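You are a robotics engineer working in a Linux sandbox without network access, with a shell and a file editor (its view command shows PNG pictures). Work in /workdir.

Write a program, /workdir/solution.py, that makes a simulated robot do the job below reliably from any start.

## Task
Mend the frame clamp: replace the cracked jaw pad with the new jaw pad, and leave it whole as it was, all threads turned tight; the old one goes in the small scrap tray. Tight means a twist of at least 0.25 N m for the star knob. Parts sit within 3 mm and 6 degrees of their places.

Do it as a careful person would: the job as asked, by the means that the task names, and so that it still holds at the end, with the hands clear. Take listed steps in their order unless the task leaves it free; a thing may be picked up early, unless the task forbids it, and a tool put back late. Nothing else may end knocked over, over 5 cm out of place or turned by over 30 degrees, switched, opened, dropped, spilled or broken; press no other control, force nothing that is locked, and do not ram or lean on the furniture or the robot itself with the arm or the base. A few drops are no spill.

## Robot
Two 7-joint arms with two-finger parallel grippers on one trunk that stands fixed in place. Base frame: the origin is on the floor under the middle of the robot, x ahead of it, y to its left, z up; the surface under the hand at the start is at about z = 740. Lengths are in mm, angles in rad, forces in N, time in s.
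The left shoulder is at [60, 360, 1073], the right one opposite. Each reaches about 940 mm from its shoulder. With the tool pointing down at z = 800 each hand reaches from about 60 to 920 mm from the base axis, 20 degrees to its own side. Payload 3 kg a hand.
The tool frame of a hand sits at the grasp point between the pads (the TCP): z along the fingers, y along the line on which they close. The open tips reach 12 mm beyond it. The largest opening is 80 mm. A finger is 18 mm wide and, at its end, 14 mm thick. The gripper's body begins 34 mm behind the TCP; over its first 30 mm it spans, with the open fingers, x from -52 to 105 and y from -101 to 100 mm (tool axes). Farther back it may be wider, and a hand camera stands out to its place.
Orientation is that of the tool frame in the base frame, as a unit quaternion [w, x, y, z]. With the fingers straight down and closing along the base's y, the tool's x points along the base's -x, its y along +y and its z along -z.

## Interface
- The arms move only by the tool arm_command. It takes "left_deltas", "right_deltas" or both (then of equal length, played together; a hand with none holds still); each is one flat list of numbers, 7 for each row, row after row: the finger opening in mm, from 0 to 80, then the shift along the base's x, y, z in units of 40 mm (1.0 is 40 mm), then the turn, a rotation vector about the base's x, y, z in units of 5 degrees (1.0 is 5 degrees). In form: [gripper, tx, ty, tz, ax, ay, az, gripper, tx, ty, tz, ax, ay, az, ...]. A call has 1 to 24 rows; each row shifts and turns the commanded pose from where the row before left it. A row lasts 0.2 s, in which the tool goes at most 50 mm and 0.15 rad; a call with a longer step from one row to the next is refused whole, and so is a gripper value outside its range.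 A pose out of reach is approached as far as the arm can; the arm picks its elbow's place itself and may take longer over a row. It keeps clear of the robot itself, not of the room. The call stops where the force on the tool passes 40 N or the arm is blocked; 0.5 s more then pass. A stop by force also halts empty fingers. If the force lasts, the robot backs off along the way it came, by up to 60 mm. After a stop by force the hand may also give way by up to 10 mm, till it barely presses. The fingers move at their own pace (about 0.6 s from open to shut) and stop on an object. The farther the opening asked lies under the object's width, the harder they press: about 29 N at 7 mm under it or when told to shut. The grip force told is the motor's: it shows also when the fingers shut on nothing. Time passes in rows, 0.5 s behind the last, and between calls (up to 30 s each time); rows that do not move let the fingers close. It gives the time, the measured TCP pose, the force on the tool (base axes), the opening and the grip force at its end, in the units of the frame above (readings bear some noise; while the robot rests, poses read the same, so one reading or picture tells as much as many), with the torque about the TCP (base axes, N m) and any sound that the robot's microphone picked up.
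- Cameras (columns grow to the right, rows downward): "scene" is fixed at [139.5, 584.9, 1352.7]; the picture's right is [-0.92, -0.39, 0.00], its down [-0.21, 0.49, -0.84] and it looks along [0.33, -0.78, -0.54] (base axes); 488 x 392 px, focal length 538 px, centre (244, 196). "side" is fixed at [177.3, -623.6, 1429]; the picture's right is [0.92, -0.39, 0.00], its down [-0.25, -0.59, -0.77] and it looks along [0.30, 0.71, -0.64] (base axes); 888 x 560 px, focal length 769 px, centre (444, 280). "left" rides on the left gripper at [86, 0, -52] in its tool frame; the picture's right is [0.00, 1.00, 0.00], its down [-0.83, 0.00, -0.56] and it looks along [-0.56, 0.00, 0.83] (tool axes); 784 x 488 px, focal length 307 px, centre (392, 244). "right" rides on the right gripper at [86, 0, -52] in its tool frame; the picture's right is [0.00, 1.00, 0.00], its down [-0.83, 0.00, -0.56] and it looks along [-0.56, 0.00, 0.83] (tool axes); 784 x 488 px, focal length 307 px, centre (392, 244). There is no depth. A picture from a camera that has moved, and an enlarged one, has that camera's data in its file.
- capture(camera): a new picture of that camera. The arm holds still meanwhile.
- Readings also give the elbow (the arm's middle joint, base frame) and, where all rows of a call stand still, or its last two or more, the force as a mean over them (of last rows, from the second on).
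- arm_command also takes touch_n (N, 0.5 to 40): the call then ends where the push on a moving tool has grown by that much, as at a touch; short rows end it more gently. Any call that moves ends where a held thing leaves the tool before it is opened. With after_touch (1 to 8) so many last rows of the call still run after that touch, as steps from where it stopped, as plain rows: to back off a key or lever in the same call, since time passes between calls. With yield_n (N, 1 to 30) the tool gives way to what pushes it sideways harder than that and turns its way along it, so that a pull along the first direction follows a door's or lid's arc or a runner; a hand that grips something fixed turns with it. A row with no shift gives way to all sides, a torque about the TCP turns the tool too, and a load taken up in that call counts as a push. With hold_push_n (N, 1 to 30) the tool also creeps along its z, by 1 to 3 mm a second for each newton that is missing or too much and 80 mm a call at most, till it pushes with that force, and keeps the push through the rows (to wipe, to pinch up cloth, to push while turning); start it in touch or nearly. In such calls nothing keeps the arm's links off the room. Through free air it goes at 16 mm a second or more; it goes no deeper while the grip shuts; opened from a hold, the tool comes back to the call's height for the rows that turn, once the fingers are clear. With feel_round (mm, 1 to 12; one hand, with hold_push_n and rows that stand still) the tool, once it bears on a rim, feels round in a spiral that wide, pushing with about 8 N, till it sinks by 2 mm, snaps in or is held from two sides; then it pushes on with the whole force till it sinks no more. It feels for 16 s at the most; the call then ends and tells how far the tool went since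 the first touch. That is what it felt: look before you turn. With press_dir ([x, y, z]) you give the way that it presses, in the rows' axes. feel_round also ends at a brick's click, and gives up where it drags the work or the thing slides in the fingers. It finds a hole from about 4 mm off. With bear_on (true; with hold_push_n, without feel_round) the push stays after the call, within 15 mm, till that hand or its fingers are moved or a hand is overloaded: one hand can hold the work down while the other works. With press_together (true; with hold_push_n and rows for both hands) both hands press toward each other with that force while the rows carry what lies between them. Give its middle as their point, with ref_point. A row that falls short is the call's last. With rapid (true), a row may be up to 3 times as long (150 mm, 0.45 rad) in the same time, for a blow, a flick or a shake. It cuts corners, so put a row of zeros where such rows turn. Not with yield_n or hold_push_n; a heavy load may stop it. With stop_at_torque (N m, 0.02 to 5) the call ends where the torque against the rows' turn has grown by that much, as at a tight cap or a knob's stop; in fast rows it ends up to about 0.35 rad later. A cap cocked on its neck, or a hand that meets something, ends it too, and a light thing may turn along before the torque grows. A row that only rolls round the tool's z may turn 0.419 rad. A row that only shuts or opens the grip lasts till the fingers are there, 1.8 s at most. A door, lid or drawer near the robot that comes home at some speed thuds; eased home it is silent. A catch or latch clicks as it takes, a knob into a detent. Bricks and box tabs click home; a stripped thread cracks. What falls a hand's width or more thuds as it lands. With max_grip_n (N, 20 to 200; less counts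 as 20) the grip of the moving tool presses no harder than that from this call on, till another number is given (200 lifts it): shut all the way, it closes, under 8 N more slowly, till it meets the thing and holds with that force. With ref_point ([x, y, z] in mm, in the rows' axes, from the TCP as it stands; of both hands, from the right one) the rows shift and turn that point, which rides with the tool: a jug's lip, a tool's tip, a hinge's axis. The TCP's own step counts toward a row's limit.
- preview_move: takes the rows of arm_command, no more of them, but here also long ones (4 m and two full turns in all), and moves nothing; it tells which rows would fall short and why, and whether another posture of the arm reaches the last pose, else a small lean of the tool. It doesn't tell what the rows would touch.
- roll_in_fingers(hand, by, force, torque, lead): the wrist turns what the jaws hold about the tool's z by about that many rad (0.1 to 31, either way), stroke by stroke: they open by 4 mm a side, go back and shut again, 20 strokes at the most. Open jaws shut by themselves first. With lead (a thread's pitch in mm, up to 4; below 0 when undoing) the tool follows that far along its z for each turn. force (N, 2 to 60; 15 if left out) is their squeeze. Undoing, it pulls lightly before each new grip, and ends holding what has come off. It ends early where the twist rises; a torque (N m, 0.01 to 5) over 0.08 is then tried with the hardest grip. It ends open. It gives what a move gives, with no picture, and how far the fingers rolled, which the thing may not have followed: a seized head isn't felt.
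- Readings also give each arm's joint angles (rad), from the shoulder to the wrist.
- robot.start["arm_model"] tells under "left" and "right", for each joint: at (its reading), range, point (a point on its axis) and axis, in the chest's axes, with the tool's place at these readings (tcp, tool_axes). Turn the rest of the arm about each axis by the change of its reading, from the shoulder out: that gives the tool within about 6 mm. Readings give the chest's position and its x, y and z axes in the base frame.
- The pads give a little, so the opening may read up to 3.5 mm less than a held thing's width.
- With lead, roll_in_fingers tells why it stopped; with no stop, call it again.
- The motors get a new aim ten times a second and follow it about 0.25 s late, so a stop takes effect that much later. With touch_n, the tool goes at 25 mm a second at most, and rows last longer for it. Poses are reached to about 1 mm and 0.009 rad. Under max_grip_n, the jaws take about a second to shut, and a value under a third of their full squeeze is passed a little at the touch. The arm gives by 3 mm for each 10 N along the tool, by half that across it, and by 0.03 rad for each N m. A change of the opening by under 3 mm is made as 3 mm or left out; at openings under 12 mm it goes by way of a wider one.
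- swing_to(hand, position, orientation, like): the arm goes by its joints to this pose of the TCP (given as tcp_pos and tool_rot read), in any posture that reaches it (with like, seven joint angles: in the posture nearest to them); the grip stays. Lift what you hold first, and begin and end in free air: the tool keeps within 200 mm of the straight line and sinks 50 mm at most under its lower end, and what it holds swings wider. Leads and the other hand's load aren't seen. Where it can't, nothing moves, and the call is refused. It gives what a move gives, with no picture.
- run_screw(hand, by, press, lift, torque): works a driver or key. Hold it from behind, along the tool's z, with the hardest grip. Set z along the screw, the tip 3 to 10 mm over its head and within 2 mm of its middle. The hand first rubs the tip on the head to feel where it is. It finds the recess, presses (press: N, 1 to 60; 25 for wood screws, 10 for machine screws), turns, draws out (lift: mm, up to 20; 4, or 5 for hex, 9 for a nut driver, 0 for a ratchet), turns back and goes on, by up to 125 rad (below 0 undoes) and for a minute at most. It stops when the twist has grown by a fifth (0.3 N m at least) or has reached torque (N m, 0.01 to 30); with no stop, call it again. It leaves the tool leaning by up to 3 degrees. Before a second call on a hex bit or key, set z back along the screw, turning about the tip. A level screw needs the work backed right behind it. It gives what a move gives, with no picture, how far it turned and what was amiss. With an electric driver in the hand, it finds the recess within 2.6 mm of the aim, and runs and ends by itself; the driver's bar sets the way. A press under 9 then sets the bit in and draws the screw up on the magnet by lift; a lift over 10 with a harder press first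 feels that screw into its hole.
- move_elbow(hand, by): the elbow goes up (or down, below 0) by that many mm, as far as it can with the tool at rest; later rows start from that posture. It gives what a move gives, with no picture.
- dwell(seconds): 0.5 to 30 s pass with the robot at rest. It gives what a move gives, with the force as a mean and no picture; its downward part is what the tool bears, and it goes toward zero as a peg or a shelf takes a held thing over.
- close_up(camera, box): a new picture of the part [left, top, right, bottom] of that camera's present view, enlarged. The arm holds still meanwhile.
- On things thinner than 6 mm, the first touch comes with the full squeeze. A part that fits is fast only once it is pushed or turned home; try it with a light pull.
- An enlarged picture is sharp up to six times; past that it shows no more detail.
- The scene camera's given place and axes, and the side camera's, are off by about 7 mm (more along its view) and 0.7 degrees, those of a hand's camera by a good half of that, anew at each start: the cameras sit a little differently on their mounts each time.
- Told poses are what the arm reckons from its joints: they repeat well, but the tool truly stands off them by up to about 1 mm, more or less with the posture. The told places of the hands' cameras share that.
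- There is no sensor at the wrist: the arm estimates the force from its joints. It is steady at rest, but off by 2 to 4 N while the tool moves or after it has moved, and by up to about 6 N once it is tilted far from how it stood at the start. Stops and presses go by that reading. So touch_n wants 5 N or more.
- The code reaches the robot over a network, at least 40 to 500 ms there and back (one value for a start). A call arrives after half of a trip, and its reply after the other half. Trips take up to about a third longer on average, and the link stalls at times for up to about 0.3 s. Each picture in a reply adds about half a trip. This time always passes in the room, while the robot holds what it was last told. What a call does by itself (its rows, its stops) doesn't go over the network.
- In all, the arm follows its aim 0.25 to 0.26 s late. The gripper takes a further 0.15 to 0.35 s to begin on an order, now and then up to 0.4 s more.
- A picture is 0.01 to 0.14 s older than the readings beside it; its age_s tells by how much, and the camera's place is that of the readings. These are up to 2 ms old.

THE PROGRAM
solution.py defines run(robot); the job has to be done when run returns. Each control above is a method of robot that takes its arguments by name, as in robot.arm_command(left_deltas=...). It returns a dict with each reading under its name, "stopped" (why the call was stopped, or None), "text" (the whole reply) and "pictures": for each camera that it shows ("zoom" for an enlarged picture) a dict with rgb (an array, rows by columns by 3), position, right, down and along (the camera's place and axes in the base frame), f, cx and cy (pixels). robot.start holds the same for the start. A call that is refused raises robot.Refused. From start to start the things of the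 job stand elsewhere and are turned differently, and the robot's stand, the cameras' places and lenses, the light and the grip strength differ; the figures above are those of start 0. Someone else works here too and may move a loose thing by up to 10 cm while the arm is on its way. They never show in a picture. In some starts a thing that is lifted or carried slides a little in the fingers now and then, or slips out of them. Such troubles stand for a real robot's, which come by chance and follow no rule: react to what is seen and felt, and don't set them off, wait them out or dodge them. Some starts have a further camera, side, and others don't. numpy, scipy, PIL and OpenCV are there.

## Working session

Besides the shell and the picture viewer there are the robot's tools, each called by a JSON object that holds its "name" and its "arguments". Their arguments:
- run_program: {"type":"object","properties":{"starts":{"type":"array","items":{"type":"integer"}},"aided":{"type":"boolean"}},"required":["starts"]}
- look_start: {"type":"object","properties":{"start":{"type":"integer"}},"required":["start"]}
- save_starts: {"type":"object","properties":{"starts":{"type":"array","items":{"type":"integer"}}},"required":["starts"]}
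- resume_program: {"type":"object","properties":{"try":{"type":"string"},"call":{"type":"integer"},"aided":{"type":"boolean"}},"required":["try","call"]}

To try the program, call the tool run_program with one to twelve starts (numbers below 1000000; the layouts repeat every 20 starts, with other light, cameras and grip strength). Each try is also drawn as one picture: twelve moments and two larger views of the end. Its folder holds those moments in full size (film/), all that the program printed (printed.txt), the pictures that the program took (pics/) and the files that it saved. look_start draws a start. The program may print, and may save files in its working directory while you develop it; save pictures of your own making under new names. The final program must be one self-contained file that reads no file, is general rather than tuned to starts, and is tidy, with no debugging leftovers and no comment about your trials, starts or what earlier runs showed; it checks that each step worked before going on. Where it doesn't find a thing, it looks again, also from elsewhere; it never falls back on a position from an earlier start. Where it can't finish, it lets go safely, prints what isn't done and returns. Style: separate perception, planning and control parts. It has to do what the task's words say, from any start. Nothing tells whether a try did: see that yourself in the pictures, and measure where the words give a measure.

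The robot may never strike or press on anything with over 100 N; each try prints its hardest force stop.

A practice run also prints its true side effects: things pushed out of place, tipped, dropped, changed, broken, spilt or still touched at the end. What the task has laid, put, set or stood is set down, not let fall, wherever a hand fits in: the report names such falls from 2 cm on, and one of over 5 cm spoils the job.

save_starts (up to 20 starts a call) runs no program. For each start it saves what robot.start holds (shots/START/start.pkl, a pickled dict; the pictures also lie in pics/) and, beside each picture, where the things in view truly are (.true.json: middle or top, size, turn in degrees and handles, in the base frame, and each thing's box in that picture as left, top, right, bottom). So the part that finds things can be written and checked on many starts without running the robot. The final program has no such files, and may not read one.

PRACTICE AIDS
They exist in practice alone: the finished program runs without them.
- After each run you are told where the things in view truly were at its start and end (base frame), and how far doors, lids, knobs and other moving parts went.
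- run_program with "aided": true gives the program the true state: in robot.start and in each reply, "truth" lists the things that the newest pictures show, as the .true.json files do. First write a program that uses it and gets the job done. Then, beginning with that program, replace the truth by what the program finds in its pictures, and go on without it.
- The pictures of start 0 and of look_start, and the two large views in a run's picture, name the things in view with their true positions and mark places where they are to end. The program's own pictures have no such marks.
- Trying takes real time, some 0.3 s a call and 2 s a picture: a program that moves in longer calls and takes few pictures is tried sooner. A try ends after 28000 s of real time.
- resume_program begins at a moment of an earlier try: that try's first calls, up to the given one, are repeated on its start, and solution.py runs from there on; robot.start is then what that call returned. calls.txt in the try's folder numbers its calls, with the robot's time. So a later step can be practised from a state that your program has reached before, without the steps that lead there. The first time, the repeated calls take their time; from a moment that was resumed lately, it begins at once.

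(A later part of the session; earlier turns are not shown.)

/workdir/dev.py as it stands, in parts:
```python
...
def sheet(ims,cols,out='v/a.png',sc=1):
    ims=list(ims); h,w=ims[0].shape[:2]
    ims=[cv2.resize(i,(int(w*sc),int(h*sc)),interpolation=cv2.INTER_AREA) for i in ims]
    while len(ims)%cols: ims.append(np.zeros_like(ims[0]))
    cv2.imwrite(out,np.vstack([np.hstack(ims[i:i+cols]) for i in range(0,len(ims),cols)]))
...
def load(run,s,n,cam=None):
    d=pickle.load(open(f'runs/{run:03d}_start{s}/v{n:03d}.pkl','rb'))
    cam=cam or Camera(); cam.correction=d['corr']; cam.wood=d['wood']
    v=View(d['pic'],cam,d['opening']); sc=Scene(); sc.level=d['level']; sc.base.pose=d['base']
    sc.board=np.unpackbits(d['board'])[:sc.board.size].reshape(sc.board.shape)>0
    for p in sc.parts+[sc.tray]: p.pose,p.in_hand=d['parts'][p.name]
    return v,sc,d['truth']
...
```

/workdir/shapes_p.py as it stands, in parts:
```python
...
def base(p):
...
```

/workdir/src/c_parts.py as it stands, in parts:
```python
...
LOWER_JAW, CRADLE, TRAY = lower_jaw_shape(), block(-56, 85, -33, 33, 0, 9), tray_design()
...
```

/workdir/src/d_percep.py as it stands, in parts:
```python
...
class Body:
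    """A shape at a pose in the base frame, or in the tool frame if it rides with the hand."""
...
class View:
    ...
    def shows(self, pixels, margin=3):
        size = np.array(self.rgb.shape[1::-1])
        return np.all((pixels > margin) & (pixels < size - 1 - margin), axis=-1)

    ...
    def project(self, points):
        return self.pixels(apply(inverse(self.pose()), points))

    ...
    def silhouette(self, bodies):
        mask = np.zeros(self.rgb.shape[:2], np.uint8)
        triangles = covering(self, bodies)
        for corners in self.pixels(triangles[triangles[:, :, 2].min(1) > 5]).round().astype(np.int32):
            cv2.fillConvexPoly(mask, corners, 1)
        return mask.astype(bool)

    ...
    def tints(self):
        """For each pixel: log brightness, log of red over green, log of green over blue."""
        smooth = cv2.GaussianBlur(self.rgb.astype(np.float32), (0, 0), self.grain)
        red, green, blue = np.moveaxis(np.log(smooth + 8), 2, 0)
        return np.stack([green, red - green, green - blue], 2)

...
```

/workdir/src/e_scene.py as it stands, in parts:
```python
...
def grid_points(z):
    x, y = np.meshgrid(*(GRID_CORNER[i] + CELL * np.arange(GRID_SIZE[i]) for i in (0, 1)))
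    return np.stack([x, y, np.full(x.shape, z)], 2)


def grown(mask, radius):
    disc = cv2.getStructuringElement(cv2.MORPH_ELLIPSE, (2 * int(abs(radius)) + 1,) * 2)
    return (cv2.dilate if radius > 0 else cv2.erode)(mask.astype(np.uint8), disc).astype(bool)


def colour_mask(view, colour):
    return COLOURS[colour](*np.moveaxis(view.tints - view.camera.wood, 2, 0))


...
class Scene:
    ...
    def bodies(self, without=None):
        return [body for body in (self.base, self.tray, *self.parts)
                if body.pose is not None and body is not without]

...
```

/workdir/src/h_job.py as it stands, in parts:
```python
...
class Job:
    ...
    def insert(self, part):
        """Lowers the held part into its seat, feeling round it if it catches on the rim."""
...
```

View /workdir/v/a.png

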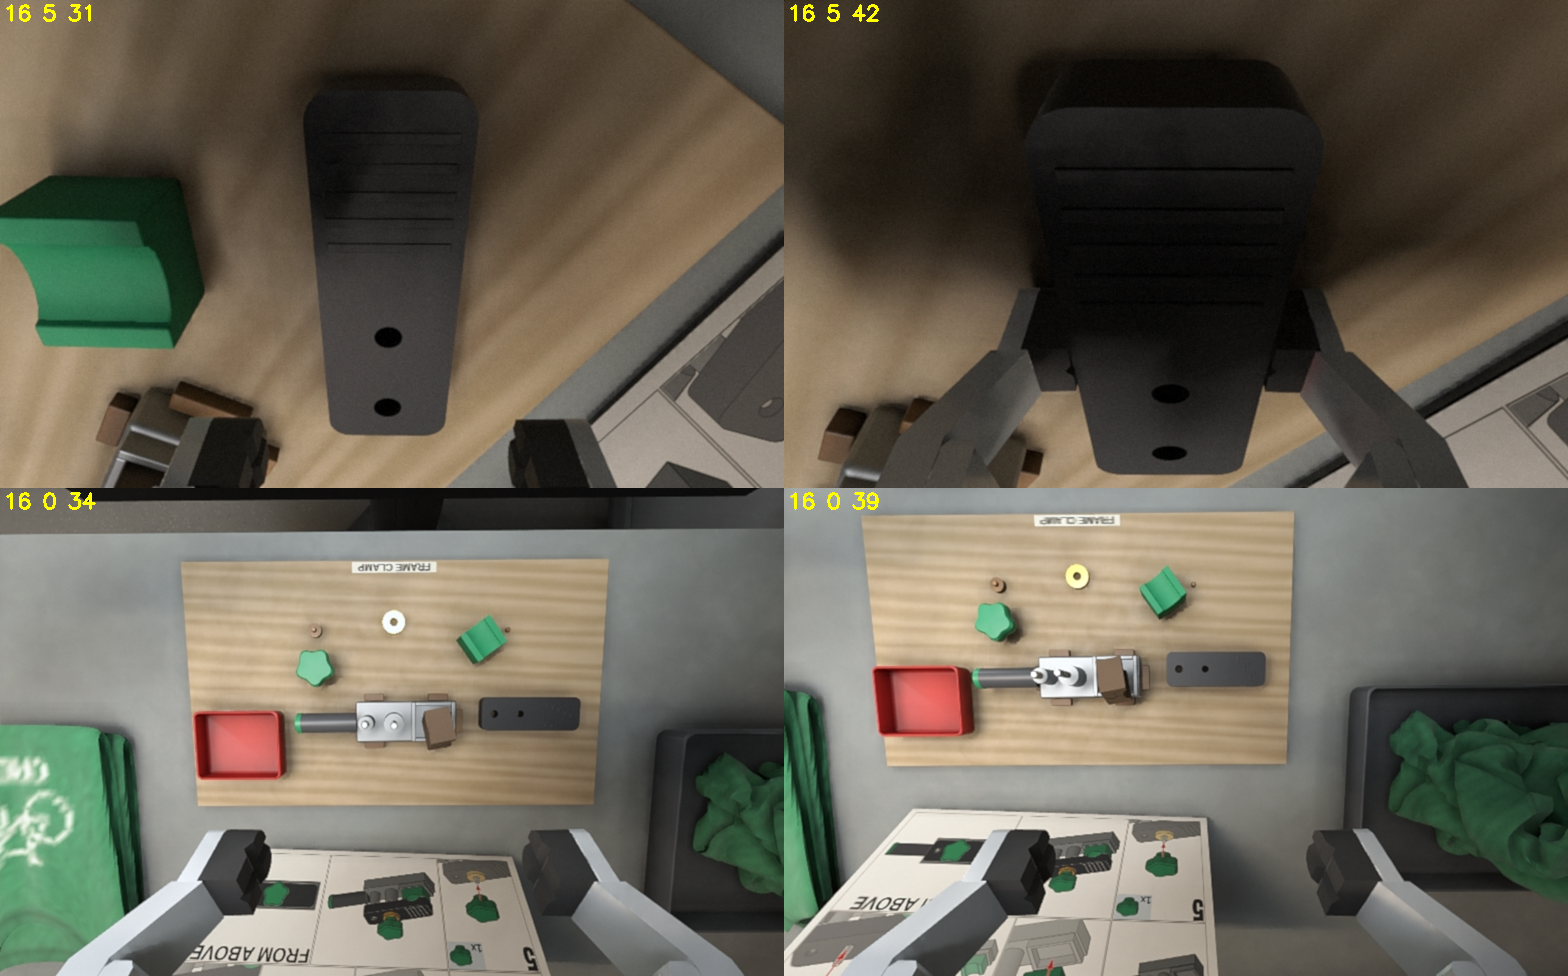

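```bash
cd /workdir; cat > /tmp/a.py <<'E'
import sys; sys.path.insert(0,'/workdir')
from dev import *
ims=[]
for n in (34,39,44,49):
    v,sc,t=load(16,0,n)
    for name,p in (('pad',(498,22,817)),('wood',(440,-20,749)),('wood2',(600,60,749)),('wood3',(420,200,749))):
        u,w=v.project(np.array(p,float)).round().astype(int); print(n,name,v.rgb[w,u],v.tints[w,u]-v.camera.wood)
    im=v.rgb[:,:,::-1].copy(); im[colour_mask(v,'brown')]=(255,0,255); ims.append(im)
sheet(ims,2)
E
python3 /tmp/a.py
```

```text
34 pad [124 103  86] [-0.5   0.05 -0.02]
34 wood [183 164 133] [-0.07 -0.01 -0.  ]
34 wood2 [162 140 107] [-0.22  0.02  0.06]
34 wood3 [161 141 108] [-0.21  0.01  0.05]
39 pad [132 110  89] [-0.44  0.06 -0.01]
39 wood [186 165 135] [-0.06 -0.01 -0.  ]
39 wood2 [188 164 130] [-0.06  0.01  0.03]
39 wood3 [169 148 115] [-0.16  0.01  0.05]
44 pad [121 101  85] [-0.52  0.05 -0.03]
44 wood [182 161 130] [-0.08 -0.    0.01]
44 wood2 [146 124  93] [-0.33  0.04  0.07]
44 wood3 [156 136 104] [-0.24  0.01  0.05]
49 pad [129 106  87] [-0.48  0.07 -0.02]
49 wood [186 165 135] [-0.06 -0.   -0.  ]
49 wood2 [165 143 111] [-0.2   0.02  0.05]
49 wood3 [163 142 110] [-0.2   0.01  0.04]
```

View /workdir/v/a.png

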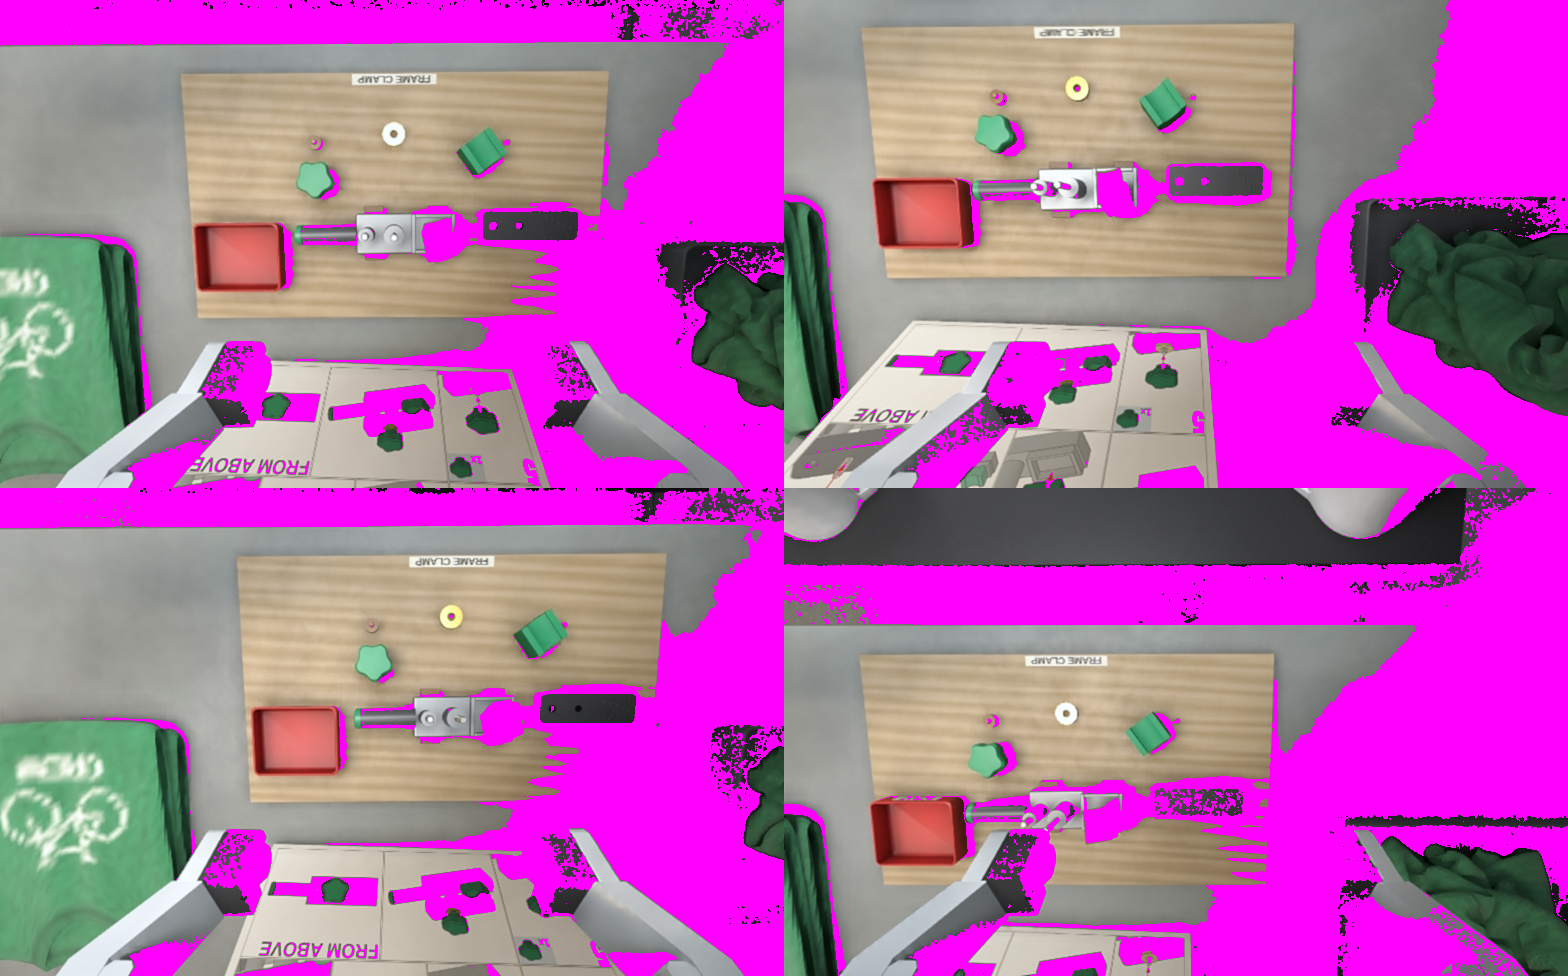

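```bash
cd /workdir; cat > /tmp/a.py <<'E'
import sys; sys.path.insert(0,'/workdir')
from dev import *
rng=np.random.default_rng(0)
D={}
for s in (0,3,5,6,7,8,9,11,12,13,14,15):
    N=len(glob.glob(f'runs/016_start{s}/v*.pkl'))
    for n in range(9,min(N,62),2):
        v,sc,t=load(16,s,n)
        if sc.base.pose is None or not sc.board.any(): continue
        B=sc.bodies(); fing=v.silhouette(v.fingers)
        sil={b:v.silhouette([b]) for b in B}
        T=v.tints-v.camera.wood
        def add(name,m):
            x=T[m]
            if len(x)>300: D.setdefault(name,[]).append(np.c_[x[rng.integers(len(x),size=300)],np.full(300,s)])
        for b in B:
            m=grown(sil[b],-3)&~grown(fing,6)
            for o in B:
                if o is not b and not (o in (sc.base,sc.tray) and b is not sc.base): m&=~sil[o]
            add(getattr(b,'name','base'),m)
        pts=grid_points(sc.level)[grown(sc.board,-6)]
        px=v.project(pts); px=px[v.shows(px)].round().astype(int)
        m=np.zeros(fing.shape,bool); m[px[:,1],px[:,0]]=True
        cov=fing|v.silhouette([Body(CRADLE,sc.base.pose)])
        for b in B: cov|=sil[b]
        add('wood',m&~grown(cov,8))
pickle.dump({k:np.concatenate(x) for k,x in D.items()},open('/tmp/tints.pkl','wb'))
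E
python3 /tmp/a.py; cat > /tmp/b.py <<'E'
import pickle,numpy as np,cv2
D=pickle.load(open('/tmp/tints.pkl','rb'))
col={'wood':(160,160,160),'cracked jaw pad':(0,0,255),'upper jaw':(255,0,0),'base':(255,200,0),'thrust washer':(0,200,200)}
ims=[]
for f,g,nx,ny in ((lambda x:x[:,1]*800+300,lambda x:400-x[:,2]*800,'warm','yellow'),(lambda x:(x[:,1]-x[:,2])*800+300,lambda x:150-x[:,0]*220,'warm-yellow','light'),(lambda x:(x[:,1])*800+300,lambda x:150-x[:,0]*220,'warm','light')):
    im=np.full((800,600,3),255,np.uint8)
    for k,c in col.items():
        x=D[k][np.random.permutation(len(D[k]))[:9000]]
        u,v=f(x).astype(int).clip(0,599),g(x).astype(int).clip(0,799); im[v,u]=c
    for t in np.arange(-.3,.31,.1): cv2.line(im,(int(300+t*800),790),(int(300+t*800),799),(0,0,0))
    z=np.zeros((1,3)); cv2.line(im,(300,0),(300,800),(0,0,0)); cv2.line(im,(0,int(g(z)[0])),(600,int(g(z)[0])),(0,0,0))
    cv2.putText(im,nx+' / '+ny,(5,20),0,0.6,(0,0,0)); ims.append(im)
cv2.imwrite('/workdir/v/a.png',np.hstack(ims))
for k in D: print(k,len(D[k]),np.percentile(D[k][:,:3],[5,50,95],axis=0).T.round(2).tolist())
E
python3 /tmp/b.py
```

```text
wood 84600 [[-0.88, -0.12, 0.1], [-0.02, 0.0, 0.05], [-0.03, 0.01, 0.06]]
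base 53100 [[-1.58, -0.9, -0.03], [-0.22, -0.11, 0.05], [-0.21, -0.16, 0.08]]
new jaw pad 31500 [[-1.69, -1.03, -0.1], [-1.07, -0.87, -0.11], [-0.01, 0.18, 0.27]]
upper jaw 60900 [[-2.14, -1.34, -0.46], [-0.15, -0.11, -0.02], [-0.22, -0.19, -0.02]]
star knob 60600 [[-1.61, -0.73, 0.03], [-1.01, -0.75, -0.34], [-0.0, 0.14, 0.26]]
cracked jaw pad 18300 [[-2.56, -1.57, -0.43], [-0.09, 0.06, 0.59], [-0.15, -0.01, 0.11]]
scrap tray 23700 [[-2.1, -1.4, -0.34], [-0.12, 0.77, 1.23], [-0.2, -0.11, 0.12]]
thrust washer 17100 [[-1.41, -0.49, 0.3], [-0.07, 0.13, 0.28], [0.25, 0.61, 0.98]]
```

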